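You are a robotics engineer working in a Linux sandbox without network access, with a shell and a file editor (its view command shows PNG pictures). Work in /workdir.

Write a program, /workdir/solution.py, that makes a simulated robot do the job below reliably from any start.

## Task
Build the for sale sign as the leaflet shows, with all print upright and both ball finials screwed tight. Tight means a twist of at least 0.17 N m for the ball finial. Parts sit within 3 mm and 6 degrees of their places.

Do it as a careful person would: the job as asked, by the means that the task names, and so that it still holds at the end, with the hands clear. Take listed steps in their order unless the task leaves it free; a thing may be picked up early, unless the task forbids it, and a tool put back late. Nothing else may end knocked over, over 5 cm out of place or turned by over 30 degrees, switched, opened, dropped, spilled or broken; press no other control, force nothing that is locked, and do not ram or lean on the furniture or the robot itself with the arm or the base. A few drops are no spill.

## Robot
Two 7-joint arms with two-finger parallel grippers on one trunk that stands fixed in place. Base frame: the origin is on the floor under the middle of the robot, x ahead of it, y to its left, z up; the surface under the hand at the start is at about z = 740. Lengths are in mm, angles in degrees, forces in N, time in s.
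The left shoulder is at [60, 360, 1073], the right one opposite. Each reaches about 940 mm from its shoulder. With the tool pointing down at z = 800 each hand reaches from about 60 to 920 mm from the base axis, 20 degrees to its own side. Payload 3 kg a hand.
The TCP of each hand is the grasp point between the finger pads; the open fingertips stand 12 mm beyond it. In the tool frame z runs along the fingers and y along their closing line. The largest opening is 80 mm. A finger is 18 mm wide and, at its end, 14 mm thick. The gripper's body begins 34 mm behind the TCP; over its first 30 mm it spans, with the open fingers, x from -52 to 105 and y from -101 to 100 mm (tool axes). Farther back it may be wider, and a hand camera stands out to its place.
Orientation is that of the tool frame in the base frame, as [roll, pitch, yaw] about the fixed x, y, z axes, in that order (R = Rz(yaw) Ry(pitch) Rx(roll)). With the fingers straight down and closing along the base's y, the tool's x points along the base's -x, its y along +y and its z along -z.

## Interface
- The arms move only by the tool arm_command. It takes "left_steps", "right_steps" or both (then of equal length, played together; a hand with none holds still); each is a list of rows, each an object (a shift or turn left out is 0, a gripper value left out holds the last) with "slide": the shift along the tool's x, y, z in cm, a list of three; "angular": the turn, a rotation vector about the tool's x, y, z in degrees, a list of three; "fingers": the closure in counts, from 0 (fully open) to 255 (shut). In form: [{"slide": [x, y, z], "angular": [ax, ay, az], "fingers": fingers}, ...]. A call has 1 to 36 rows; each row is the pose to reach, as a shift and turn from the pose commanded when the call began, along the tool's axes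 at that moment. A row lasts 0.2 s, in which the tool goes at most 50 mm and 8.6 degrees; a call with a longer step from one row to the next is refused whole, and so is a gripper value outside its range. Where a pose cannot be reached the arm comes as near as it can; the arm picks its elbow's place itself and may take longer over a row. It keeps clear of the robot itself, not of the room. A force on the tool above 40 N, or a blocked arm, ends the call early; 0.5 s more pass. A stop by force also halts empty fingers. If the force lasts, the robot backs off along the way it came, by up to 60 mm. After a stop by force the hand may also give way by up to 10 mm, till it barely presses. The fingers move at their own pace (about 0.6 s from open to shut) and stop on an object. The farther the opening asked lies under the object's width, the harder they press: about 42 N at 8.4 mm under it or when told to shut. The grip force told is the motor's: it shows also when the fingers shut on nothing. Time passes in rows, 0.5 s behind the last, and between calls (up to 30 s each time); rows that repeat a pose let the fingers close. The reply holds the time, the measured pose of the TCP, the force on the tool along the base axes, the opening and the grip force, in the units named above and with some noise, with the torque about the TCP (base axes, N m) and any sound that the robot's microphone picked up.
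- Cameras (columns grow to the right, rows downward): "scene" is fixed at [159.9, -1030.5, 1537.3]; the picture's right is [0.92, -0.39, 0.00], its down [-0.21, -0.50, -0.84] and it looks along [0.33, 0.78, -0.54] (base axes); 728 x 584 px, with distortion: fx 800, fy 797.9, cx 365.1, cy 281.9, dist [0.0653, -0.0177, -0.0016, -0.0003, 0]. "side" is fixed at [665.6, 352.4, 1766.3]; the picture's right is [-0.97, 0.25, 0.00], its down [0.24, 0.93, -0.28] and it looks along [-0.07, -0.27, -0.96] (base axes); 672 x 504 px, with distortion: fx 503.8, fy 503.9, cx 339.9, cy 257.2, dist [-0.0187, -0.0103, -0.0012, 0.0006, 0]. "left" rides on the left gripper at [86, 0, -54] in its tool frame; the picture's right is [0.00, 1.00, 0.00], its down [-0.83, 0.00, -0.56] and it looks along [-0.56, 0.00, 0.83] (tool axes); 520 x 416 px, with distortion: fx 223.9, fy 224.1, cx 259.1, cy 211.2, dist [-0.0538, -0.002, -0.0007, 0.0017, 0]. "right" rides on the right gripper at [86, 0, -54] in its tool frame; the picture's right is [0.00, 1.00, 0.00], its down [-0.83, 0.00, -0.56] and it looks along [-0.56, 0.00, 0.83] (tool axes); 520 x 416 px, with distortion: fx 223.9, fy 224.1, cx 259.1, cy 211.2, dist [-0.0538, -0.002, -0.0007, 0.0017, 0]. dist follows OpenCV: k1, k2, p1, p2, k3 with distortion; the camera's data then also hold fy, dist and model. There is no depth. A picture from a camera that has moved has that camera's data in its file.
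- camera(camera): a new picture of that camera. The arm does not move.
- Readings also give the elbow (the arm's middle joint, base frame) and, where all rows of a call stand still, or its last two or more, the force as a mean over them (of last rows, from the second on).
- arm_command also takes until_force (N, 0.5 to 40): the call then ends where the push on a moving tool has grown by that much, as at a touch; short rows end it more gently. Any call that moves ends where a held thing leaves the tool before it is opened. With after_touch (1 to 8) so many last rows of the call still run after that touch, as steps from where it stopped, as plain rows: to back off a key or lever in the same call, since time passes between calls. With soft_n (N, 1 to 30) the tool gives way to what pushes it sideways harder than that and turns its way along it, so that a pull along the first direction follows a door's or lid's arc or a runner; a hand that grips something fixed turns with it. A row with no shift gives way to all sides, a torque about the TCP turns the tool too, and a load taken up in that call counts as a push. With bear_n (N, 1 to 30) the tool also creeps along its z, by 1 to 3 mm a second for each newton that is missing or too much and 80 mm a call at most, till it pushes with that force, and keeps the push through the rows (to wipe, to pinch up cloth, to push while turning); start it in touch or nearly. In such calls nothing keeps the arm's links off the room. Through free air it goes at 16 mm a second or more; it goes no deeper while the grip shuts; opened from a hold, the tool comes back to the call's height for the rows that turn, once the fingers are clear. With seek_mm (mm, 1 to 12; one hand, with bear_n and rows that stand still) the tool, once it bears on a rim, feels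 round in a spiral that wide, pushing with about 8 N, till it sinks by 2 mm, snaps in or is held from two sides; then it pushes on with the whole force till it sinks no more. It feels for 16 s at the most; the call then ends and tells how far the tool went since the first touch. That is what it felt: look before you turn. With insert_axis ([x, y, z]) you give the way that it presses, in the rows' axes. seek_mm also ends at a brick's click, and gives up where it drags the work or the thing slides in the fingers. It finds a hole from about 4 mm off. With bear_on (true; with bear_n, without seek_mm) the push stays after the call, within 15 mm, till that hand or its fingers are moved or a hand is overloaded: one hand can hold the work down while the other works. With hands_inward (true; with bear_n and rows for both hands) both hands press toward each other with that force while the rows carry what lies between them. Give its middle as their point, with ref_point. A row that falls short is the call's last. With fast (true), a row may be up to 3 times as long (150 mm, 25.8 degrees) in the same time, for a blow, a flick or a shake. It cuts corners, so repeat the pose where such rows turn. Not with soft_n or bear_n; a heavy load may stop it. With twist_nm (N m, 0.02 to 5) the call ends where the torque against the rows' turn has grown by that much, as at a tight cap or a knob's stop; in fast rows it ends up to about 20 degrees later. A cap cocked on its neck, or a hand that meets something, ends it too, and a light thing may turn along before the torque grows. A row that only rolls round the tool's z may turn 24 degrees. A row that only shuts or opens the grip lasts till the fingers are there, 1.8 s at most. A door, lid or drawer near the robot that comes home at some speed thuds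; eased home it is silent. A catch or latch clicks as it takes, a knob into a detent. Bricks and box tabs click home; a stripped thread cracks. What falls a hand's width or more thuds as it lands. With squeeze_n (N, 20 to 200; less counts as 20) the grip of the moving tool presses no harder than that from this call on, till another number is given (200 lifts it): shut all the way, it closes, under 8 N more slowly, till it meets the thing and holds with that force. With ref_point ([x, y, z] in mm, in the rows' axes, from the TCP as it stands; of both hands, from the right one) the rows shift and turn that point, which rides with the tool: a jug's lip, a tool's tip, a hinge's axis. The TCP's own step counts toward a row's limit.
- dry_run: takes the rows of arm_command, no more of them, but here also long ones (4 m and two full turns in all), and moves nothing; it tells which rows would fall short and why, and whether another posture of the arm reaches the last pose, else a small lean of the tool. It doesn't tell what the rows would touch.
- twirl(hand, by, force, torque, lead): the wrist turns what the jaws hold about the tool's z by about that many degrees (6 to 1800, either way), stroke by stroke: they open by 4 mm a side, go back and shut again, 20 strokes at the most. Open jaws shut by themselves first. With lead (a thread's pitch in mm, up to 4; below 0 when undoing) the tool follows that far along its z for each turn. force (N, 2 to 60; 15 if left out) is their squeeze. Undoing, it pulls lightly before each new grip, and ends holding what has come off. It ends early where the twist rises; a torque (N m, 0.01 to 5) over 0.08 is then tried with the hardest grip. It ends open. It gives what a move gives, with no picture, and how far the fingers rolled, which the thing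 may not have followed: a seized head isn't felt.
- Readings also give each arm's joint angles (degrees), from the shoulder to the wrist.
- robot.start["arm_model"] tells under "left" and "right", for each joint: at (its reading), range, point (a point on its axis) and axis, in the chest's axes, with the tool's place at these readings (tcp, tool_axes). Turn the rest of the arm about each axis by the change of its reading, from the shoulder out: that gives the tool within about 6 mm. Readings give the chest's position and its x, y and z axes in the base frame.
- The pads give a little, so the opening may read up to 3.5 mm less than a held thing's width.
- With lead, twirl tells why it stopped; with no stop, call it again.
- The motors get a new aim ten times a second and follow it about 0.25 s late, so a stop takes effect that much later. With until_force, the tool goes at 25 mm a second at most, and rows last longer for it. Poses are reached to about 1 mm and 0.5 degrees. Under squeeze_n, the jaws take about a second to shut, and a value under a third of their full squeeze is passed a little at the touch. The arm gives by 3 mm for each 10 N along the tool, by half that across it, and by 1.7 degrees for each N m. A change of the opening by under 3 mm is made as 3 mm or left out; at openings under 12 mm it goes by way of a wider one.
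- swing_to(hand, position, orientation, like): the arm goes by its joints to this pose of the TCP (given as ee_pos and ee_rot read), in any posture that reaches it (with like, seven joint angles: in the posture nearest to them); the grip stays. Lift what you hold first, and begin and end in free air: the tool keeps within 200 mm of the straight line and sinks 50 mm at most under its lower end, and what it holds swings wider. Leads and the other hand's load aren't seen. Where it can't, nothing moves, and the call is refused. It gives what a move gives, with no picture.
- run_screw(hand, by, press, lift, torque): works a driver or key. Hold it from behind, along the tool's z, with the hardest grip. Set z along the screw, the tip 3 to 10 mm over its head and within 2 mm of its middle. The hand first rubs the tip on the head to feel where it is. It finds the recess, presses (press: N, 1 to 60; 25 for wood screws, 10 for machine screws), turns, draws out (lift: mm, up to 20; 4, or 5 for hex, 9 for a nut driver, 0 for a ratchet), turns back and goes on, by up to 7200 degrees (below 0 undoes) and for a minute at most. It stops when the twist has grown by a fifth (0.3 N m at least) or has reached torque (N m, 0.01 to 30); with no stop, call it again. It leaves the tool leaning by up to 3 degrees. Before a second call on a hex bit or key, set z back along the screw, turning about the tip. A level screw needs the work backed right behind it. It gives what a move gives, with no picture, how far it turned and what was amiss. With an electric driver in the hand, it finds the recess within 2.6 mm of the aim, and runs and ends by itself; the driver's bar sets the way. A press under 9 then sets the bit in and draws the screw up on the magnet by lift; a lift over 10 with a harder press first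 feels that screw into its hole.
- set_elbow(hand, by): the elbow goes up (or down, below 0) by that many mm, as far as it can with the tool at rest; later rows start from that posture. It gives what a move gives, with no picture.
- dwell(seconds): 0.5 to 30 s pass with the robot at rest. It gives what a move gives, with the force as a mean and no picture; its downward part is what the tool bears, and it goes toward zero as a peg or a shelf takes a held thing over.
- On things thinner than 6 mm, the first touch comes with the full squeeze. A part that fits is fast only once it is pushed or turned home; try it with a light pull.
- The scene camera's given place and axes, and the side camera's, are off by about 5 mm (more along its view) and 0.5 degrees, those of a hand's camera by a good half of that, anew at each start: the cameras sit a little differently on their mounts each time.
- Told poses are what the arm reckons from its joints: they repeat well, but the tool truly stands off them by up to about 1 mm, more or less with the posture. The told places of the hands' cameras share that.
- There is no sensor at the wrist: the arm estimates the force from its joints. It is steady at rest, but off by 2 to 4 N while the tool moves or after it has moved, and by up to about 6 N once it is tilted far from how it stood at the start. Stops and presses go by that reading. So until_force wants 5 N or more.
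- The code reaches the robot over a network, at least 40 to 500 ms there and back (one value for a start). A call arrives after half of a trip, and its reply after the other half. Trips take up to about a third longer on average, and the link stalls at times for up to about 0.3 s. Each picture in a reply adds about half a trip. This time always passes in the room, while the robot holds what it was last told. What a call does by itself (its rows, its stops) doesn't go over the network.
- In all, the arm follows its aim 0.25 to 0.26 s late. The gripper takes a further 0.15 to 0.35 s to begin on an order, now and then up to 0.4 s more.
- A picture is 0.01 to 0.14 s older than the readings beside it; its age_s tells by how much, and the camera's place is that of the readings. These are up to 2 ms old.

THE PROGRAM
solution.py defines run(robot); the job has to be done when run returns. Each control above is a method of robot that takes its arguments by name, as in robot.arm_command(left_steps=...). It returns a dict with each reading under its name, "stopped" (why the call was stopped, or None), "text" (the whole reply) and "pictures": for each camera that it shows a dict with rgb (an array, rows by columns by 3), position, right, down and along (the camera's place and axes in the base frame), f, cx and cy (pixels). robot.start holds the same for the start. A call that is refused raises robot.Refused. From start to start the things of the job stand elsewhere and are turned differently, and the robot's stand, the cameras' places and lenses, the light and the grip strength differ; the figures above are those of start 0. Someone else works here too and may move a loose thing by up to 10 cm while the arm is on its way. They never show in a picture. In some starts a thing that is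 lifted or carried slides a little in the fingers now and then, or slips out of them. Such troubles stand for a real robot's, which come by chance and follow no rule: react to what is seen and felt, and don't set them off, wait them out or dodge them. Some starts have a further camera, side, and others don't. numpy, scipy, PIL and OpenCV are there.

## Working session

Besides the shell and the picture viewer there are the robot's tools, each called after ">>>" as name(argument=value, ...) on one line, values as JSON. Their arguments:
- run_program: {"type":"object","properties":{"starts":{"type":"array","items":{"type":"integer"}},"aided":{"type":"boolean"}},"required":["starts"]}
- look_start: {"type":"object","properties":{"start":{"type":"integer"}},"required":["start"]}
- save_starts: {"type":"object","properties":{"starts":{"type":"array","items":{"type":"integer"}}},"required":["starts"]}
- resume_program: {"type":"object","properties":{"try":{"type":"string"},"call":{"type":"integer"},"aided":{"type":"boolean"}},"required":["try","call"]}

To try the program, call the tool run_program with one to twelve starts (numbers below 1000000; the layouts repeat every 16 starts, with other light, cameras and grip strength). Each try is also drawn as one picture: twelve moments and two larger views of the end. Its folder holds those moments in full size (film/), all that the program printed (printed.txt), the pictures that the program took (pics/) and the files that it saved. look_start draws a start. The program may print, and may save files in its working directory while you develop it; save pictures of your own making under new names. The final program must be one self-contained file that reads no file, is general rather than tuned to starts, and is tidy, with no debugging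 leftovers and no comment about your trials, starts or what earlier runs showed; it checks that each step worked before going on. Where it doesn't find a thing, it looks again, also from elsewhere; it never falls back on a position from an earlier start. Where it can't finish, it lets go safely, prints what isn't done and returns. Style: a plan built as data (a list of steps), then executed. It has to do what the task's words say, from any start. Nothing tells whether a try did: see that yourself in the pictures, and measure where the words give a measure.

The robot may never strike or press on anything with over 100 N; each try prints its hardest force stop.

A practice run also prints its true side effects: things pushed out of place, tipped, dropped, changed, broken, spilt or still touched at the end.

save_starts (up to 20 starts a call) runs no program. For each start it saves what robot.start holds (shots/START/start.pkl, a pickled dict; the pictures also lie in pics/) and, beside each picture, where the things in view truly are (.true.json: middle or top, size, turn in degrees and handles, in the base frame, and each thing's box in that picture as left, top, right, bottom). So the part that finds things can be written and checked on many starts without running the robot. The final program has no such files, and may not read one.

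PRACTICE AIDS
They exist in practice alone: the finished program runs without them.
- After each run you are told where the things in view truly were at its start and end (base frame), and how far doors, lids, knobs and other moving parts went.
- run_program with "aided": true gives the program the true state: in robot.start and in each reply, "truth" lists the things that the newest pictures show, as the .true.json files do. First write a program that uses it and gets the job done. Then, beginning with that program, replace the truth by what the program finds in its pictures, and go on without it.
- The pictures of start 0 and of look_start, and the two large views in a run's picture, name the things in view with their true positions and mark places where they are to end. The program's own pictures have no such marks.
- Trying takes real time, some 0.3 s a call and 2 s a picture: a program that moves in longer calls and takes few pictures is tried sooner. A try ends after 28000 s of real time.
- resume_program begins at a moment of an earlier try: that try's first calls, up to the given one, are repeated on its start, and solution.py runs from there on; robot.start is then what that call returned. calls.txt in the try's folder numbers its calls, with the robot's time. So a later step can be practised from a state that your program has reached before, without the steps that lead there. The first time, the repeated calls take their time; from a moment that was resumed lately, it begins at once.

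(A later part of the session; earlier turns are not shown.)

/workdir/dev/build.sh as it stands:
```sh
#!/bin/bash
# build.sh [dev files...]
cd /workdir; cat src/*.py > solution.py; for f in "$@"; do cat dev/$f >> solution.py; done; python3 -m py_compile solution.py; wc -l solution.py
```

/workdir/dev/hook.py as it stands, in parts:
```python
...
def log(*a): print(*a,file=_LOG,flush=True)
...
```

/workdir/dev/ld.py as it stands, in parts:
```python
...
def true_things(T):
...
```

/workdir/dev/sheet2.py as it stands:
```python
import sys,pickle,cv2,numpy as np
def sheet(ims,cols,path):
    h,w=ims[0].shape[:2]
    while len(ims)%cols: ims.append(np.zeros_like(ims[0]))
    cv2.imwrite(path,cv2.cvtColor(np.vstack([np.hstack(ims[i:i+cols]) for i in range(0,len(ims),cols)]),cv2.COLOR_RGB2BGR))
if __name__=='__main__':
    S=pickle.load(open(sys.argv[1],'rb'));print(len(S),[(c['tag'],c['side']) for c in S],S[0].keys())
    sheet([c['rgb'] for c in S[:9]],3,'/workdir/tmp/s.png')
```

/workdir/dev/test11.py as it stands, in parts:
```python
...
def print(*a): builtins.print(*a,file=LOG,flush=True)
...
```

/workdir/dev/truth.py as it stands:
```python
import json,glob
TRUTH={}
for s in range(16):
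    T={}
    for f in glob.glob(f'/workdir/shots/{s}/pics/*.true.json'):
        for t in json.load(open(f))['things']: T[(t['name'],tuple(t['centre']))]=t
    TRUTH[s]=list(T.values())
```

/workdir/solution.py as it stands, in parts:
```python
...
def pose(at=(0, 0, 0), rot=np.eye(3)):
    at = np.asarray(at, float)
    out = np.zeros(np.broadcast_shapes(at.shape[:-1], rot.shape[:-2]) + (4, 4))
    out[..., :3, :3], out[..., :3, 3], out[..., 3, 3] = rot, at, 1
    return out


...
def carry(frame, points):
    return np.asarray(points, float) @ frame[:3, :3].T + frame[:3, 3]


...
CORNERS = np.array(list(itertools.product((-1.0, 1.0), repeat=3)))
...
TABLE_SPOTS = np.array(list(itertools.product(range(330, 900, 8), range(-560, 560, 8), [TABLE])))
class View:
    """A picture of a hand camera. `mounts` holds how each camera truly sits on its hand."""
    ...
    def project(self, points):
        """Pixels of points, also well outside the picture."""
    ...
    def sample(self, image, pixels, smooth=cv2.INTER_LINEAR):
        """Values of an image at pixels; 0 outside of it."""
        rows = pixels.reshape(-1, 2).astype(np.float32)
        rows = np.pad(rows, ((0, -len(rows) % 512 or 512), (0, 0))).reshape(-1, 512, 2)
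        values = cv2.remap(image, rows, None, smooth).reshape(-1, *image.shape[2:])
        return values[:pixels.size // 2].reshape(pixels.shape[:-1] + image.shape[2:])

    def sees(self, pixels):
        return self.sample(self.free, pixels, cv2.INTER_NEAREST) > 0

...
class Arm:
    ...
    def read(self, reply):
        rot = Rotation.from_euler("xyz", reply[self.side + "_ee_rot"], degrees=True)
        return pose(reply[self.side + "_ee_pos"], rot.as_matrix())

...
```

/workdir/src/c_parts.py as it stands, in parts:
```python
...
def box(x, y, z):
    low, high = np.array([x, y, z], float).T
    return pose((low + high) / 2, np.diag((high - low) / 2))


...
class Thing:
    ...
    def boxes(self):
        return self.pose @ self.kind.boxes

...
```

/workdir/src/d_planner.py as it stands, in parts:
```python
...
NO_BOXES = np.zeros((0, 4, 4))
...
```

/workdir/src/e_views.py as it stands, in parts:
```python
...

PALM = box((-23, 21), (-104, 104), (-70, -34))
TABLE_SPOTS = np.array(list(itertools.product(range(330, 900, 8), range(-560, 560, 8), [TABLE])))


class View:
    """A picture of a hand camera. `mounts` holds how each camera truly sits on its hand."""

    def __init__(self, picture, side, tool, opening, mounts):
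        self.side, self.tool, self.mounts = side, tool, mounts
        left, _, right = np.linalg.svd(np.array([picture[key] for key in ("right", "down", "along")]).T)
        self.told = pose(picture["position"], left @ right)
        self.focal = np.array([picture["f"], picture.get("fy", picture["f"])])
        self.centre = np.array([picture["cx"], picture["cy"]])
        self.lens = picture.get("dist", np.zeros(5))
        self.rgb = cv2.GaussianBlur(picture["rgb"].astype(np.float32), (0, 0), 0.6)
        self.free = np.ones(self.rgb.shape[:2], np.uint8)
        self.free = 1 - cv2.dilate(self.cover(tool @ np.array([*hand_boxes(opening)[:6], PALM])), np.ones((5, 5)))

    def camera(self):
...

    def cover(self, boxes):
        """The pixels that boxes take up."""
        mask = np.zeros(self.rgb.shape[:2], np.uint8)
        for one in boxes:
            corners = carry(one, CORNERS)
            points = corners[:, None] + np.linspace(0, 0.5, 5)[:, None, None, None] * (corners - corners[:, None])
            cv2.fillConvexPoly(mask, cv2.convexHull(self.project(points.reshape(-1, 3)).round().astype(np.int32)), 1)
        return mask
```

>>> run_program(starts=[16,17,19,22,24,25,27,28,31])

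```text
start 16: the program ran to its end; ended at 60 s after 29 calls; force stops 0; side effects: none; picture: runs/012_start16/film.png
truly, at the start (base frame, mm): sign base middle [638.0, -2.0, 827.0], turned -90.0 degrees; phone strip middle [718.0, 334.0, 762.0], turned -91.0 degrees; for sale panel middle [778.0, 333.0, 792.0], turned -91.0 degrees; open house plate middle [658.0, 335.0, 765.0], turned -91.0 degrees; green feature tile middle [597.0, 276.0, 769.0], turned -91.0 degrees; teal feature tile middle [599.0, 396.0, 769.0], turned -91.0 degrees; orange feature tile middle [598.0, 336.0, 769.0], turned -91.0 degrees; grooved post middle [776.0, -229.0, 816.0], turned -94.0 degrees; grooved post middle [768.0, -348.0, 816.0], turned -94.0 degrees; top rail middle [509.0, 93.0, 747.0], turned -81.0 degrees; card holder middle [777.0, -77.0, 757.0], turned 16.0 degrees; business card pack middle [642.0, -411.0, 765.0], turned -8.0 degrees; desk pen middle [772.0, -288.0, 806.0], turned -94.0 degrees; ball finial middle [499.0, -233.0, 752.0], turned 46.0 degrees; ball finial middle [765.0, -173.0, 752.0], turned 178.0 degrees; slotted panel holder middle [688.0, 335.0, 750.0], turned -91.0 degrees
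truly, at the end (base frame, mm): sign base middle [638.0, -2.0, 827.0], turned -90.0 degrees; phone strip middle [718.0, 334.0, 762.0], turned -91.0 degrees; for sale panel middle [778.0, 333.0, 792.0], turned -91.0 degrees; open house plate middle [658.0, 335.0, 765.0], turned -91.0 degrees; green feature tile middle [597.0, 276.0, 769.0], turned -91.0 degrees; teal feature tile middle [599.0, 396.0, 769.0], turned -91.0 degrees; orange feature tile middle [598.0, 336.0, 769.0], turned -91.0 degrees; grooved post middle [776.0, -229.0, 816.0], turned -94.0 degrees; grooved post middle [768.0, -348.0, 816.0], turned -94.0 degrees; top rail middle [509.0, 93.0, 747.0], turned -81.0 degrees; card holder middle [777.0, -77.0, 757.0], turned 16.0 degrees; business card pack middle [642.0, -411.0, 765.0], turned -8.0 degrees; desk pen middle [772.0, -288.0, 806.0], turned -94.0 degrees; ball finial middle [499.0, -233.0, 752.0], turned 46.0 degrees; ball finial middle [765.0, -173.0, 752.0], turned 178.0 degrees; fan blade middle [530.0, -538.0, 766.0], turned 90.0 degrees

start 17: the program ran to its end; ended at 52 s after 29 calls; force stops 0; side effects: none; picture: runs/012_start17/film.png
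truly, at the start (base frame, mm): sign base middle [735.0, -85.0, 827.0], turned -91.0 degrees; phone strip middle [812.0, 299.0, 762.0], turned -66.0 degrees; for sale panel middle [867.0, 324.0, 792.0], turned -66.0 degrees; open house plate middle [758.0, 274.0, 765.0], turned -66.0 degrees; green feature tile middle [728.0, 195.0, 769.0], turned -66.0 degrees; teal feature tile middle [678.0, 304.0, 769.0], turned -66.0 degrees; orange feature tile middle [703.0, 249.0, 769.0], turned -66.0 degrees; grooved post middle [811.0, -301.0, 816.0], turned -95.0 degrees; grooved post middle [799.0, -421.0, 816.0], turned -95.0 degrees; top rail middle [533.0, 149.0, 747.0], turned 89.0 degrees; card holder middle [618.0, -179.0, 757.0], turned -111.0 degrees; business card pack middle [448.0, -336.0, 765.0], turned 69.0 degrees; desk pen middle [805.0, -361.0, 806.0], turned -95.0 degrees; ball finial middle [835.0, -119.0, 752.0], turned 100.0 degrees; ball finial middle [496.0, -255.0, 752.0], turned -146.0 degrees; slotted panel holder middle [785.0, 286.0, 750.0], turned -66.0 degrees
truly, at the end (base frame, mm): sign base middle [735.0, -85.0, 827.0], turned -91.0 degrees; phone strip middle [812.0, 299.0, 762.0], turned -66.0 degrees; for sale panel middle [867.0, 324.0, 792.0], turned -66.0 degrees; open house plate middle [758.0, 274.0, 765.0], turned -66.0 degrees; green feature tile middle [728.0, 195.0, 769.0], turned -66.0 degrees; teal feature tile middle [678.0, 304.0, 769.0], turned -66.0 degrees; orange feature tile middle [703.0, 249.0, 769.0], turned -66.0 degrees; grooved post middle [811.0, -301.0, 816.0], turned -95.0 degrees; grooved post middle [799.0, -421.0, 816.0], turned -95.0 degrees; top rail middle [533.0, 149.0, 747.0], turned 89.0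 degrees; card holder middle [618.0, -179.0, 757.0], turned -111.0 degrees; business card pack middle [448.0, -336.0, 765.0], turned 69.0 degrees; desk pen middle [805.0, -361.0, 806.0], turned -95.0 degrees; ball finial middle [835.0, -119.0, 752.0], turned 100.0 degrees; ball finial middle [496.0, -255.0, 752.0], turned -146.0 degrees; fan blade middle [630.0, -588.0, 766.0], turned 90.0 degrees

start 19: the program ran to its end; ended at 47 s after 29 calls; force stops 0; side effects: none; picture: runs/012_start19/film.png
truly, at the start (base frame, mm): sign base middle [513.0, -30.0, 827.0], turned 118.0 degrees; phone strip middle [717.0, 278.0, 762.0], turned -104.0 degrees; for sale panel middle [775.0, 263.0, 792.0], turned -104.0 degrees; open house plate middle [659.0, 293.0, 765.0], turned -104.0 degrees; green feature tile middle [586.0, 250.0, 769.0], turned -104.0 degrees; teal feature tile middle [616.0, 366.0, 769.0], turned -104.0 degrees; orange feature tile middle [601.0, 308.0, 769.0], turned -104.0 degrees; grooved post middle [834.0, -263.0, 816.0], turned -113.0 degrees; grooved post middle [788.0, -374.0, 816.0], turned -113.0 degrees; top rail middle [775.0, -52.0, 747.0], turned 89.0 degrees; card holder middle [541.0, -323.0, 757.0], turned 68.0 degrees; business card pack middle [696.0, -12.0, 765.0], turned 108.0 degrees; desk pen middle [811.0, -318.0, 806.0], turned -113.0 degrees; ball finial middle [609.0, -375.0, 752.0], turned 114.0 degrees; ball finial middle [706.0, -257.0, 752.0], turned -55.0 degrees; slotted panel holder middle [688.0, 286.0, 750.0], turned -104.0 degrees
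truly, at the end (base frame, mm): sign base middle [513.0, -30.0, 827.0], turned 118.0 degrees; phone strip middle [717.0, 278.0, 762.0], turned -104.0 degrees; for sale panel middle [775.0, 263.0, 792.0], turned -104.0 degrees; open house plate middle [659.0, 293.0, 765.0], turned -104.0 degrees; green feature tile middle [586.0, 250.0, 769.0], turned -104.0 degrees; teal feature tile middle [616.0, 366.0, 769.0], turned -104.0 degrees; orange feature tile middle [601.0, 308.0, 769.0], turned -104.0 degrees; grooved post middle [834.0, -263.0, 816.0], turned -113.0 degrees; grooved post middle [788.0, -374.0, 816.0], turned -113.0 degrees; top rail middle [775.0, -52.0, 747.0], turned 89.0 degrees; card holder middle [541.0, -323.0, 757.0], turned 68.0 degrees; business card pack middle [696.0, -12.0, 765.0], turned 108.0 degrees; desk pen middle [811.0, -318.0, 806.0], turned -113.0 degrees; ball finial middle [609.0, -375.0, 752.0], turned 114.0 degrees; ball finial middle [706.0, -257.0, 752.0], turned -55.0 degrees; fan blade middle [530.0, -538.0, 766.0], turned 90.0 degrees

start 22: the program ran to its end; ended at 47 s after 29 calls; force stops 0; side effects: none; picture: runs/012_start22/film.png
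truly, at the start (base frame, mm): sign base middle [748.0, 37.0, 827.0], turned 65.0 degrees; phone strip middle [652.0, 358.0, 762.0], turned -89.0 degrees; for sale panel middle [712.0, 359.0, 792.0], turned -89.0 degrees; open house plate middle [592.0, 357.0, 765.0], turned -89.0 degrees; green feature tile middle [534.0, 296.0, 769.0], turned -89.0 degrees; teal feature tile middle [531.0, 416.0, 769.0], turned -89.0 degrees; orange feature tile middle [532.0, 356.0, 769.0], turned -89.0 degrees; grooved post middle [852.0, -179.0, 816.0], turned -91.0 degrees; grooved post middle [850.0, -299.0, 816.0], turned -91.0 degrees; top rail middle [499.0, 139.0, 747.0], turned -125.0 degrees; card holder middle [529.0, -175.0, 757.0], turned -8.0 degrees; business card pack middle [707.0, -311.0, 765.0], turned 105.0 degrees; desk pen middle [851.0, -239.0, 806.0], turned -91.0 degrees; ball finial middle [490.0, -110.0, 752.0], turned 50.0 degrees; ball finial middle [779.0, -338.0, 752.0], turned -112.0 degrees; slotted panel holder middle [622.0, 358.0, 750.0], turned -89.0 degrees
truly, at the end (base frame, mm): sign base middle [748.0, 37.0, 827.0], turned 65.0 degrees; phone strip middle [652.0, 358.0, 762.0], turned -89.0 degrees; for sale panel middle [712.0, 359.0, 792.0], turned -89.0 degrees; open house plate middle [592.0, 357.0, 765.0], turned -89.0 degrees; green feature tile middle [534.0, 296.0, 769.0], turned -89.0 degrees; teal feature tile middle [531.0, 416.0, 769.0], turned -89.0 degrees; orange feature tile middle [532.0, 356.0, 769.0], turned -89.0 degrees; grooved post middle [852.0, -179.0, 816.0], turned -91.0 degrees; grooved post middle [850.0, -299.0, 816.0], turned -91.0 degrees; top rail middle [499.0, 139.0, 747.0], turned -125.0 degrees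; card holder middle [529.0, -175.0, 757.0], turned -8.0 degrees; business card pack middle [707.0, -311.0, 765.0], turned 105.0 degrees; desk pen middle [851.0, -239.0, 806.0], turned -91.0 degrees; ball finial middle [490.0, -110.0, 752.0], turned 50.0 degrees; ball finial middle [779.0, -338.0, 752.0], turned -112.0 degrees; fan blade middle [580.0, -488.0, 766.0], turned 90.0 degrees

start 24: the program ran to its end; ended at 47 s after 29 calls; force stops 0; side effects: none; picture: runs/012_start24/film.png
truly, at the start (base frame, mm): sign base middle [716.0, 53.0, 827.0], turned -106.0 degrees; phone strip middle [720.0, 388.0, 762.0], turned -87.0 degrees; for sale panel middle [780.0, 391.0, 792.0], turned -87.0 degrees; open house plate middle [661.0, 385.0, 765.0], turned -87.0 degrees; green feature tile middle [603.0, 323.0, 769.0], turned -87.0 degrees; teal feature tile middle [598.0, 443.0, 769.0], turned -87.0 degrees; orange feature tile middle [601.0, 383.0, 769.0], turned -87.0 degrees; grooved post middle [813.0, -201.0, 816.0], turned -88.0 degrees; grooved post middle [817.0, -321.0, 816.0], turned -88.0 degrees; top rail middle [558.0, 0.0, 747.0], turned -85.0 degrees; card holder middle [603.0, -271.0, 757.0], turned 145.0 degrees; business card pack middle [913.0, -308.0, 765.0], turned 66.0 degrees; desk pen middle [815.0, -261.0, 806.0], turned -88.0 degrees; ball finial middle [615.0, -170.0, 752.0], turned 64.0 degrees; ball finial middle [692.0, -306.0, 752.0], turned 15.0 degrees; slotted panel holder middle [691.0, 387.0, 750.0], turned -87.0 degrees
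truly, at the end (base frame, mm): sign base middle [716.0, 53.0, 827.0], turned -106.0 degrees; phone strip middle [720.0, 388.0, 762.0], turned -87.0 degrees; for sale panel middle [780.0, 391.0, 792.0], turned -87.0 degrees; open house plate middle [661.0, 385.0, 765.0], turned -87.0 degrees; green feature tile middle [603.0, 323.0, 769.0], turned -87.0 degrees; teal feature tile middle [598.0, 443.0, 769.0], turned -87.0 degrees; orange feature tile middle [601.0, 383.0, 769.0], turned -87.0 degrees; grooved post middle [813.0, -201.0, 816.0], turned -88.0 degrees; grooved post middle [817.0, -321.0, 816.0], turned -88.0 degrees; top rail middle [558.0, 0.0, 747.0], turned -85.0 degrees; card holder middle [603.0, -271.0, 757.0], turned 145.0 degrees; business card pack middle [913.0, -308.0, 765.0], turned 66.0 degrees; desk pen middle [815.0, -261.0, 806.0], turned -88.0 degrees; ball finial middle [615.0, -170.0, 752.0], turned 64.0 degrees; ball finial middle [692.0, -306.0, 752.0], turned 15.0 degrees; fan blade middle [580.0, -488.0, 766.0], turned 90.0 degrees

start 25: the program ran to its end; ended at 47 s after 29 calls; force stops 0; side effects: none; picture: runs/012_start25/film.png
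truly, at the start (base frame, mm): sign base middle [616.0, -87.0, 827.0], turned -91.0 degrees; phone strip middle [613.0, 190.0, 762.0], turned -93.0 degrees; for sale panel middle [673.0, 187.0, 792.0], turned -93.0 degrees; open house plate middle [553.0, 194.0, 765.0], turned -93.0 degrees; green feature tile middle [490.0, 138.0, 769.0], turned -93.0 degrees; teal feature tile middle [497.0, 258.0, 769.0], turned -93.0 degrees; orange feature tile middle [494.0, 198.0, 769.0], turned -93.0 degrees; grooved post middle [804.0, -367.0, 816.0], turned -97.0 degrees; grooved post middle [789.0, -486.0, 816.0], turned -97.0 degrees; top rail middle [405.0, -172.0, 747.0], turned 79.0 degrees; card holder middle [673.0, -443.0, 757.0], turned -143.0 degrees; business card pack middle [726.0, -150.0, 765.0], turned 90.0 degrees; desk pen middle [796.0, -426.0, 806.0], turned -97.0 degrees; ball finial middle [503.0, -435.0, 752.0], turned 7.0 degrees; ball finial middle [788.0, -296.0, 752.0], turned 176.0 degrees; slotted panel holder middle [583.0, 192.0, 750.0], turned -93.0 degrees
truly, at the end (base frame, mm): sign base middle [616.0, -87.0, 827.0], turned -91.0 degrees; phone strip middle [613.0, 190.0, 762.0], turned -93.0 degrees; for sale panel middle [673.0, 187.0, 792.0], turned -93.0 degrees; open house plate middle [553.0, 194.0, 765.0], turned -93.0 degrees; green feature tile middle [490.0, 138.0, 769.0], turned -93.0 degrees; teal feature tile middle [497.0, 258.0, 769.0], turned -93.0 degrees; orange feature tile middle [494.0, 198.0, 769.0], turned -93.0 degrees; grooved post middle [804.0, -367.0, 816.0], turned -97.0 degrees; grooved post middle [789.0, -486.0, 816.0], turned -97.0 degrees; top rail middle [405.0, -172.0, 747.0], turned 79.0 degrees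; card holder middle [673.0, -443.0, 757.0], turned -143.0 degrees; business card pack middle [726.0, -150.0, 765.0], turned 90.0 degrees; desk pen middle [796.0, -426.0, 806.0], turned -97.0 degrees; ball finial middle [503.0, -435.0, 752.0], turned 7.0 degrees; ball finial middle [788.0, -296.0, 752.0], turned 176.0 degrees; fan blade middle [530.0, -638.0, 766.0], turned 90.0 degrees

start 27: the program ran to its end; ended at 50 s after 29 calls; force stops 0; side effects: none; picture: runs/012_start27/film.png
truly, at the start (base frame, mm): sign base middle [597.0, -120.0, 827.0], turned -87.0 degrees; phone strip middle [561.0, 186.0, 762.0], turned -101.0 degrees; for sale panel middle [620.0, 175.0, 792.0], turned -101.0 degrees; open house plate middle [502.0, 198.0, 765.0], turned -101.0 degrees; green feature tile middle [432.0, 150.0, 769.0], turned -101.0 degrees; teal feature tile middle [455.0, 268.0, 769.0], turned -101.0 degrees; orange feature tile middle [444.0, 209.0, 769.0], turned -101.0 degrees; grooved post middle [753.0, -319.0, 816.0], turned -81.0 degrees; grooved post middle [771.0, -437.0, 816.0], turned -81.0 degrees; top rail middle [408.0, -373.0, 747.0], turned 3.0 degrees; card holder middle [582.0, -471.0, 757.0], turned -72.0 degrees; business card pack middle [726.0, -162.0, 765.0], turned -122.0 degrees; desk pen middle [762.0, -378.0, 806.0], turned -81.0 degrees; ball finial middle [441.0, -166.0, 752.0], turned 52.0 degrees; ball finial middle [460.0, -285.0, 752.0], turned -134.0 degrees; slotted panel holder middle [532.0, 192.0, 750.0], turned -101.0 degrees
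truly, at the end (base frame, mm): sign base middle [597.0, -120.0, 827.0], turned -87.0 degrees; phone strip middle [561.0, 186.0, 762.0], turned -101.0 degrees; for sale panel middle [620.0, 175.0, 792.0], turned -101.0 degrees; open house plate middle [502.0, 198.0, 765.0], turned -101.0 degrees; green feature tile middle [432.0, 150.0, 769.0], turned -101.0 degrees; teal feature tile middle [455.0, 268.0, 769.0], turned -101.0 degrees; orange feature tile middle [444.0, 209.0, 769.0], turned -101.0 degrees; grooved post middle [753.0, -319.0, 816.0], turned -81.0 degrees; grooved post middle [771.0, -437.0, 816.0], turned -81.0 degrees; top rail middle [408.0, -373.0, 747.0], turned 3.0 degrees; card holder middle [582.0, -471.0, 757.0], turned -72.0 degrees; business card pack middle [726.0, -162.0, 765.0], turned -122.0 degrees; desk pen middle [762.0, -378.0, 806.0], turned -81.0 degrees; ball finial middle [441.0, -166.0, 752.0], turned 52.0 degrees; ball finial middle [460.0, -285.0, 752.0], turned -134.0 degrees; fan blade middle [530.0, -638.0, 766.0], turned 90.0 degrees

start 28: the program ran to its end; ended at 49 s after 29 calls; force stops 0; side effects: none; picture: runs/012_start28/film.png
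truly, at the start (base frame, mm): sign base middle [669.0, -6.0, 827.0], turned -165.0 degrees; phone strip middle [650.0, 222.0, 762.0], turned -96.0 degrees; for sale panel middle [710.0, 216.0, 792.0], turned -96.0 degrees; open house plate middle [590.0, 228.0, 765.0], turned -96.0 degrees; green feature tile middle [525.0, 175.0, 769.0], turned -96.0 degrees; teal feature tile middle [537.0, 294.0, 769.0], turned -96.0 degrees; orange feature tile middle [531.0, 234.0, 769.0], turned -96.0 degrees; grooved post middle [797.0, -263.0, 816.0], turned -93.0 degrees; grooved post middle [791.0, -383.0, 816.0], turned -93.0 degrees; top rail middle [417.0, -120.0, 747.0], turned 109.0 degrees; card holder middle [755.0, -171.0, 757.0], turned -5.0 degrees; business card pack middle [568.0, -370.0, 765.0], turned 175.0 degrees; desk pen middle [794.0, -323.0, 806.0], turned -93.0 degrees; ball finial middle [460.0, 115.0, 752.0], turned -161.0 degrees; ball finial middle [549.0, -268.0, 752.0], turned -76.0 degrees; slotted panel holder middle [620.0, 225.0, 750.0], turned -96.0 degrees
truly, at the end (base frame, mm): sign base middle [669.0, -6.0, 827.0], turned -165.0 degrees; phone strip middle [650.0, 222.0, 762.0], turned -96.0 degrees; for sale panel middle [710.0, 216.0, 792.0], turned -96.0 degrees; open house plate middle [590.0, 228.0, 765.0], turned -96.0 degrees; green feature tile middle [525.0, 175.0, 769.0], turned -96.0 degrees; teal feature tile middle [537.0, 294.0, 769.0], turned -96.0 degrees; orange feature tile middle [531.0, 234.0, 769.0], turned -96.0 degrees; grooved post middle [797.0, -263.0, 816.0], turned -93.0 degrees; grooved post middle [791.0, -383.0, 816.0], turned -93.0 degrees; top rail middle [417.0, -120.0, 747.0], turned 109.0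 degrees; card holder middle [755.0, -171.0, 757.0], turned -5.0 degrees; business card pack middle [568.0, -370.0, 765.0], turned 175.0 degrees; desk pen middle [794.0, -323.0, 806.0], turned -93.0 degrees; ball finial middle [460.0, 115.0, 752.0], turned -161.0 degrees; ball finial middle [549.0, -268.0, 752.0], turned -76.0 degrees; fan blade middle [530.0, -588.0, 766.0], turned 90.0 degrees

start 31: the program ran to its end; ended at 46 s after 29 calls; force stops 0; side effects: none; picture: runs/012_start31/film.png
truly, at the start (base frame, mm): sign base middle [695.0, -101.0, 827.0], turned -87.0 degrees; phone strip middle [802.0, 181.0, 762.0], turned -92.0 degrees; for sale panel middle [862.0, 179.0, 792.0], turned -92.0 degrees; open house plate middle [742.0, 183.0, 765.0], turned -92.0 degrees; green feature tile middle [680.0, 125.0, 769.0], turned -92.0 degrees; teal feature tile middle [684.0, 245.0, 769.0], turned -92.0 degrees; orange feature tile middle [682.0, 185.0, 769.0], turned -92.0 degrees; grooved post middle [811.0, -319.0, 816.0], turned -92.0 degrees; grooved post middle [807.0, -439.0, 816.0], turned -92.0 degrees; top rail middle [528.0, 31.0, 747.0], turned 89.0 degrees; card holder middle [693.0, -466.0, 757.0], turned 107.0 degrees; business card pack middle [487.0, -279.0, 765.0], turned 10.0 degrees; desk pen middle [809.0, -379.0, 806.0], turned -92.0 degrees; ball finial middle [612.0, -425.0, 752.0], turned -5.0 degrees; ball finial middle [580.0, -112.0, 752.0], turned -40.0 degrees; slotted panel holder middle [772.0, 182.0, 750.0], turned -92.0 degrees
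truly, at the end (base frame, mm): sign base middle [695.0, -101.0, 827.0], turned -87.0 degrees; phone strip middle [802.0, 181.0, 762.0], turned -92.0 degrees; for sale panel middle [862.0, 179.0, 792.0], turned -92.0 degrees; open house plate middle [742.0, 183.0, 765.0], turned -92.0 degrees; green feature tile middle [680.0, 125.0, 769.0], turned -92.0 degrees; teal feature tile middle [684.0, 245.0, 769.0], turned -92.0 degrees; orange feature tile middle [682.0, 185.0, 769.0], turned -92.0 degrees; grooved post middle [811.0, -319.0, 816.0], turned -92.0 degrees; grooved post middle [807.0, -439.0, 816.0], turned -92.0 degrees; top rail middle [528.0, 31.0, 747.0], turned 89.0 degrees; card holder middle [693.0, -466.0, 757.0], turned 107.0 degrees; business card pack middle [487.0, -279.0, 765.0], turned 10.0 degrees; desk pen middle [809.0, -379.0, 806.0], turned -92.0 degrees; ball finial middle [612.0, -425.0, 752.0], turned -5.0 degrees; ball finial middle [580.0, -112.0, 752.0], turned -40.0 degrees; fan blade middle [580.0, -638.0, 766.0], turned 90.0 degrees
```

```bash
cd /workdir
cat > dev/vd.py <<'EOF'
exec(open('/workdir/dev/ld.py').read())
from sheet2 import sheet
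def stream(p):
    f=open(p,'rb');out=[]
    while True:
        try: out.append(pickle.load(f))
        except Exception: return out
def tool_of(c):
    s=c['side'];return pose(c['last'][s+'_ee_pos'],Rotation.from_euler('xyz',c['last'][s+'_ee_rot'],degrees=True).as_matrix())
def load(L,tags=('survey','base')):
    M={'left':np.eye(4),'right':np.eye(4)}
    if L>15: return [View(c,c['side'],tool_of(c),c['last'][c['side']+'_opening'],M) for c in stream(f'/workdir/runs/012_start{L}/pics.pkl')]
    S=pickle.load(open(f'/workdir/runs/007_start{L}/survey.pkl','rb'))
    return [View(c,c['side'],c['tool'],c['opening'],M) for c in S if c['tag'] in tags]
def draw(v,things,k=1,col=(255,0,255)):
    im=cv2.resize(v.rgb.clip(0,255).astype(np.uint8),None,fx=k,fy=k,interpolation=cv2.INTER_CUBIC)
    for b in things:
        c=carry(b,CORNERS)
        for i in range(8):
            for j in (1,2,4):
                if i&j==0:
                    p=(v.project(c[i]+np.linspace(0,1,9)[:,None]*(c[i|j]-c[i]))+.5)*k-.5
                    if abs(p).max()<1500*k: cv2.polylines(im,[(p*16).astype(np.int32)],False,col,1,cv2.LINE_AA,4)
    return im
ALL=(16,17,19,22,24,25,27,28,31,2,4,5,7,8,10,13,14)
EOF
cat > dev/c2.py <<'EOF'
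exec(open('/workdir/dev/vd.py').read())
np.set_printoptions(precision=2)
ims=[]
for L in (16,17,24,25,31,19):
    V=load(L);o=[]
    for v in V:
        px=v.project(TABLE_SPOTS);ok=v.sees(px);c=np.log(v.sample(v.rgb,px)[ok]+8);o.append([np.median(c[:,0]-c[:,1]),np.median(c[:,2]-c[:,1]),np.median(c.mean(1))])
    print(L,*np.array(o).T,sep='\n')
    for v in V[4:6] if L<31 else V[10:11]:
        im=v.rgb.astype(np.uint8);cs,_=cv2.findContours(1-v.free,cv2.RETR_LIST,1);cv2.drawContours(im,cs,-1,(255,0,255));ims.append(im)
sheet(ims[:9],3,'/workdir/tmp/s.png')
EOF
OMP_NUM_THREADS=1 python3 dev/c2.py
```

```text
16
[0.12 0.19 0.19 0.18 0.18 0.17 0.19 0.19 0.2  0.2  0.19 0.18]
[-0.24 -0.31 -0.31 -0.31 -0.3  -0.29 -0.28 -0.29 -0.3  -0.29 -0.28 -0.29]
[4.92 4.53 4.69 4.74 4.81 4.8  4.86 4.9  4.84 4.94 5.03 4.91]
17
[0.11 0.12 0.12 0.12 0.12 0.12 0.12 0.13 0.12 0.12 0.12 0.12]
[-0.27 -0.26 -0.28 -0.28 -0.28 -0.27 -0.29 -0.3  -0.29 -0.28 -0.28 -0.29]
[5.05 4.92 5.05 5.06 5.03 4.98 4.98 4.94 4.82 4.96 4.96 4.9 ]
24
[0.1  0.15 0.15 0.15 0.14 0.15 0.12 0.12 0.13 0.12 0.08 0.11]
[-0.2  -0.24 -0.24 -0.25 -0.25 -0.24 -0.22 -0.22 -0.23 -0.22 -0.18 -0.22]
[5.05 4.57 4.69 4.73 4.73 4.89 4.9  4.84 4.92 4.84 5.09 4.93]
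25
[0.18 0.19 0.2  0.19 0.19 0.19 0.16 0.16 0.2  0.2  0.2  0.2 ]
[-0.26 -0.26 -0.28 -0.27 -0.28 -0.28 -0.24 -0.25 -0.27 -0.27 -0.28 -0.28]
[5.12 5.   5.03 4.96 5.03 5.08 4.86 4.46 4.67 4.68 4.73 4.65]
31
[0.18 0.22 0.22 0.22 0.22 0.22 0.14 0.14 0.14 0.14 0.14 0.14]
[-0.29 -0.32 -0.32 -0.33 -0.32 -0.32 -0.29 -0.3  -0.29 -0.29 -0.29 -0.3 ]
[5.02 4.78 4.77 4.77 4.8  4.81 4.81 4.83 4.87 4.83 4.88 4.85]
19
[0.11 0.12 0.13 0.12 0.12 0.12 0.11 0.12 0.12 0.11 0.11 0.11]
[-0.22 -0.23 -0.25 -0.24 -0.25 -0.24 -0.25 -0.26 -0.26 -0.24 -0.25 -0.26]
[5.09 4.9  4.93 5.06 4.94 5.03 4.99 4.81 4.86 4.91 4.96 4.89]
```

View /workdir/tmp/s.png

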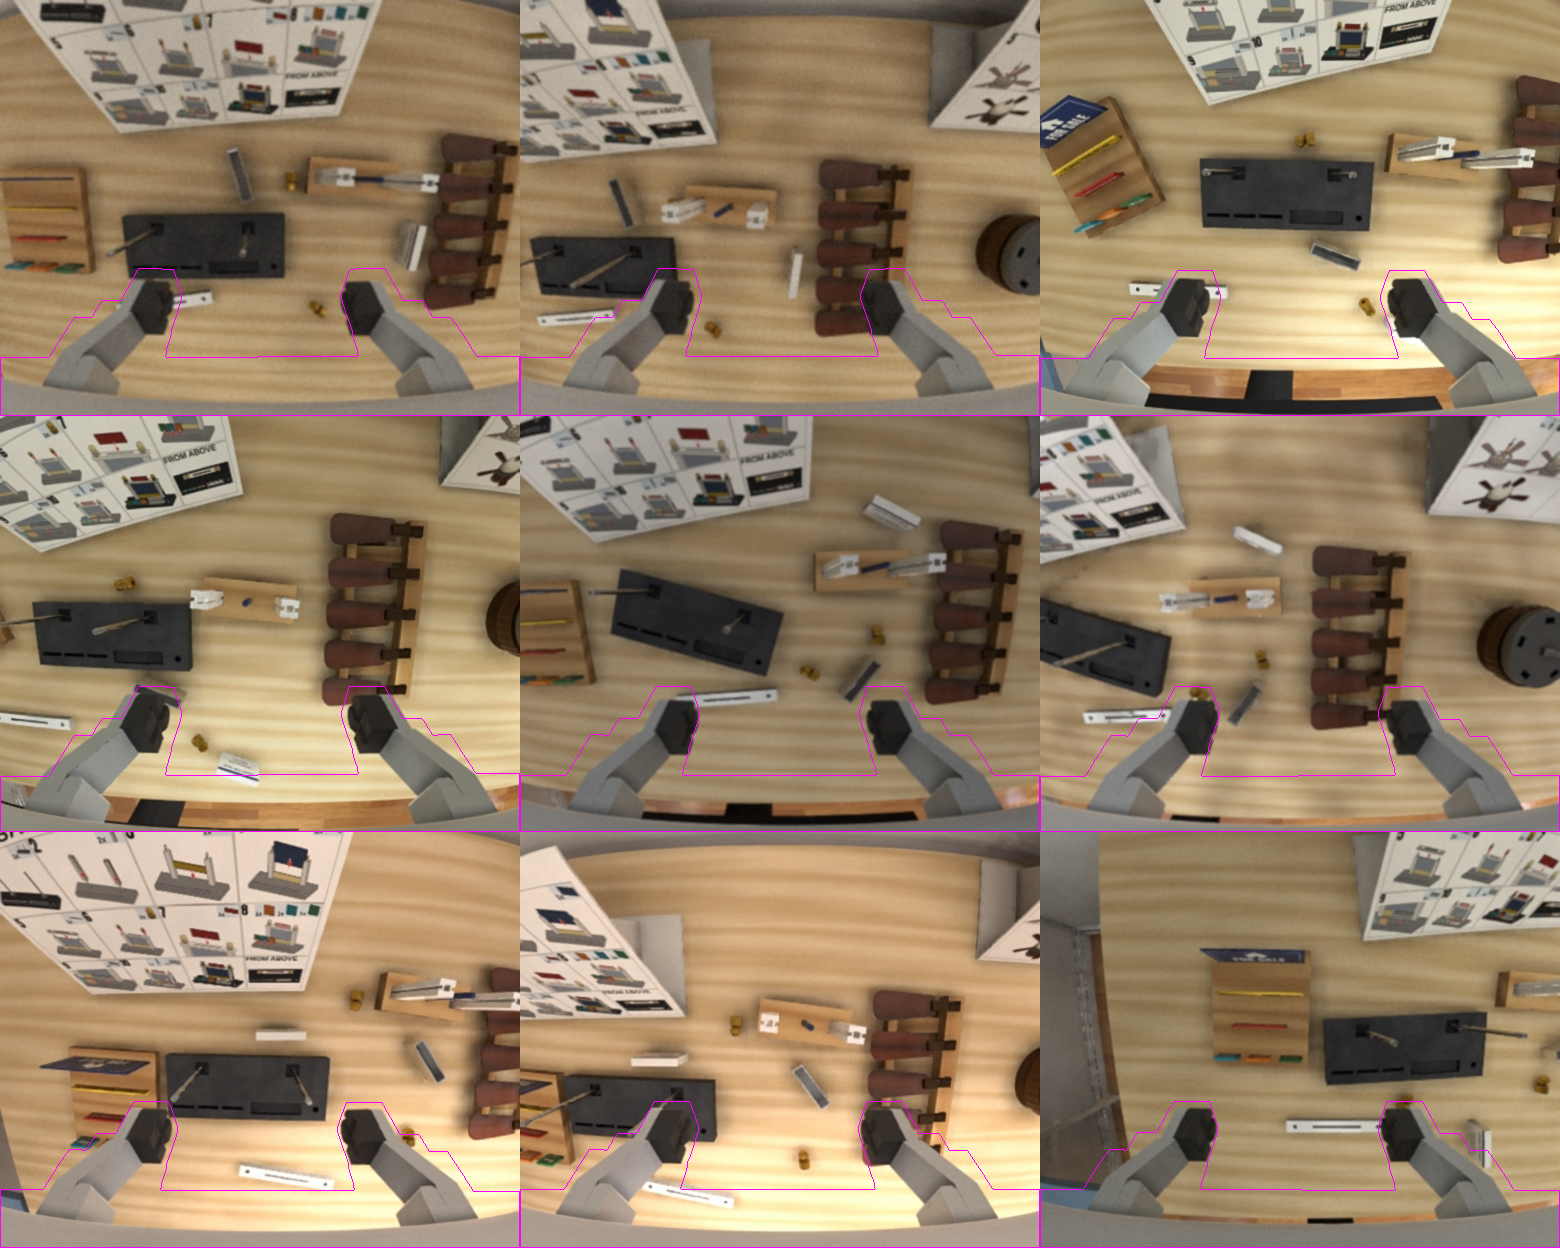

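```bash
cd /workdir && cat > dev/c3.py <<'EOF'
exec(open('/workdir/dev/vd.py').read())
np.set_printoptions(precision=3)
data=[]
for L in ALL:
    V=load(L,('survey',));T=true_things(TRUTH[L%16]);B=np.concatenate([t.boxes() for t in T]);rail=[t for t in T if t.name=='rail'][0]
    sp=TABLE_SPOTS[(TABLE_SPOTS[:,0]<780)&(TABLE_SPOTS[:,1]>-400)]
    for side in('left','right'):
        tab=[];wh=[]
        for v in V:
            if v.side!=side: continue
            px=v.project(sp);ok=v.sees(px)&(v.sample(cv2.dilate(v.cover(B),np.ones((7,7))),px)==0);tab.append(v.sample(v.rgb,px[ok])[::3])
            px=v.project(carry(rail.pose,[(x,0,14) for x in(-70,-66,66,70)]));wh.append(v.sample(v.rgb,px)[v.sees(px)])
        data.append((np.vstack(tab),np.vstack(wh)))
for off,K,g in((8,1e5,1),(8,400,1),(8,330,1),(8,300,1),(8,280,1),(8,265,1),(8,300,2),(8,275,2),(8,262,2),(8,262,3),(25,300,1),(25,275,2)):
    f=lambda c:np.log((c+off)/(1-(c/K)**g)**(1/g));o=[]
    for tab,wh in data:
        t,w=f(tab),f(wh);b=t[:,2]-t[:,1];bw=w[:,2]-w[:,1]-np.median(b);b=b-np.median(b)
        o.append([*np.percentile(b,[1,99]),*np.percentile(bw,[10,50,90])])
    o=np.array(o);print(off,K,g,o.mean(0),'worst',o[:,1].max().round(3),o[:,2].min().round(3),'ratio',(o[:,1]/o[:,2]).mean().round(2),(o[:,1]/o[:,2]).max().round(2))
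EOF
OMP_NUM_THREADS=1 python3 dev/c3.py
```

```text
8 100000.0 1 [-0.088  0.149  0.226  0.241  0.257] worst 0.266 0.178 ratio 0.66 1.21
8 400 1 [-0.087  0.206  0.326  0.354  0.386] worst 0.356 0.247 ratio 0.64 1.26
8 330 1 [-0.125  0.232  0.353  0.389  0.432] worst 0.418 0.243 ratio 0.67 1.49
8 300 1 [-0.187  0.25   0.358  0.405  0.458] worst 0.47 0.194 ratio 0.73 2.32
8 280 1 [-0.285  0.264  0.344  0.408  0.476] worst 0.521 0.023 ratio 1.38 21.12
8 265 1 [-0.465  0.282  0.286  0.388  0.48 ] worst 0.573 -0.423 ratio -17.43 25.89
8 300 2 [-0.091  0.164  0.261  0.287  0.318] worst 0.306 0.172 ratio 0.64 1.57
8 275 2 [-0.149  0.168  0.25   0.288  0.328] worst 0.332 0.056 ratio 0.8 5.68
8 262 2 [-0.247  0.172  0.211  0.272  0.325] worst 0.348 -0.235 ratio 1.97 33.44
8 262 3 [-0.156  0.14   0.203  0.245  0.282] worst 0.29 -0.089 ratio 0.64 3.52
25 300 1 [-0.196  0.241  0.329  0.375  0.428] worst 0.455 0.163 ratio 0.78 2.64
25 275 2 [-0.153  0.158  0.221  0.258  0.298] worst 0.31 0.024 ratio 1.05 12.11
```

```bash
cd /workdir && python3 - <<'EOF'
p='src/e_views.py';s=open(p).read()
s=s.replace('''PALM = box((-23, 21), (-104, 104), (-70, -34))
''','''PALM = box((-15, 13), (-104, 104), (-70, -34))
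''').replace('''

class View:''','''
# Each colour as ranges of redness, blueness and brightness: logarithms, measured against the table top.
COLOURS = {
    "table": ((-0.07, 0.05), (-0.09, 0.09), (-0.55, 9)),
    "wood": ((0.05, 0.21), (-0.3, -0.06), (-1.2, 9)),
    "black": ((-0.28, -0.03), (0.12, 0.4), (-9, -0.55)),
    "grey": ((-0.22, -0.02), (0.09, 0.38), (-1.2, 0.25)),
    "white": ((-0.22, -0.02), (0.1, 0.38), (-0.4, 9)),
    "navy": ((-0.4, 0.02), (0.36, 9), (-9, 0)),
    "red": ((0.36, 9), (-0.2, 0.3), (-9, 9)),
    "green": ((-9, -0.2), (-0.4, 0.08), (-9, 9)),
    "teal": ((-9, -0.32), (0.1, 0.5), (-9, 9)),
    "yellow": ((-0.05, 0.16), (-9, -0.4), (-9, 9)),
    "gold": ((0.02, 0.26), (-1.1, -0.33), (-1.4, 9)),
    "orange": ((0.22, 0.55), (-9, -0.22), (-9, 9)),
}
SOFTNESS = (0.05, 0.05, 0.2)


class View:''').replace('''tool, opening, mounts):''','''tool, opening, mounts, known=NO_BOXES):''').replace('''np.ones((5, 5)))
''','''np.ones((7, 7)))
        red, green, blue = np.moveaxis(np.log(self.rgb + 8), -1, 0)
        tones = np.dstack([red - green, blue - green, (red + green + blue) / 3])
        spots = self.project(TABLE_SPOTS)
        spots = spots[self.sees(spots) & (self.sample(self.cover(known), spots) == 0)]
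        self.tones = tones - np.median(self.sample(tones, spots), 0)
        self.tones[..., 1] -= 0.2 * self.tones[..., 2].clip(0)
        self.maps = {}
''').replace('''    def cover(self''','''    def colour(self, name):
        """How much each pixel is of a colour, from 0 to 1."""
        if name not in self.maps:
            low, high = np.array(COLOURS[name], np.float32).T
            inside = np.minimum(self.tones - low, high - self.tones) / np.float32(SOFTNESS)
            self.maps[name] = (inside.min(-1) / 2 + 0.5).clip(0, 1)
        return self.maps[name]

    def cover(self''')
open(p,'w').write(s)
EOF
cat > dev/c4.py <<'EOF'
exec(open('/workdir/dev/vd.py').read())
PAL={'table':(90,80,60),'wood':(170,110,80),'black':(0,0,0),'grey':(130,130,150),'white':(255,255,255),'navy':(0,0,255),'red':(255,0,0),'green':(0,255,0),'teal':(0,255,255),'gold':(200,170,0),'yellow':(255,255,0),'orange':(255,120,0)}
def classes(v):
    im=np.full(v.rgb.shape,(255,0,255),np.uint8)
    for n,c in PAL.items(): im[v.colour(n)>.5]=c
    im[v.free==0]=(40,40,90);return im
if __name__=='__main__':
    ims=[classes(load(L)[i]) for L,i in((16,3),(17,4),(24,2),(24,4),(25,4),(31,10),(19,8),(4,2),(13,2))]
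    sheet(ims,3,'/workdir/tmp/s.png')
EOF
OMP_NUM_THREADS=1 python3 dev/c4.py
```

```text
(no output)
```

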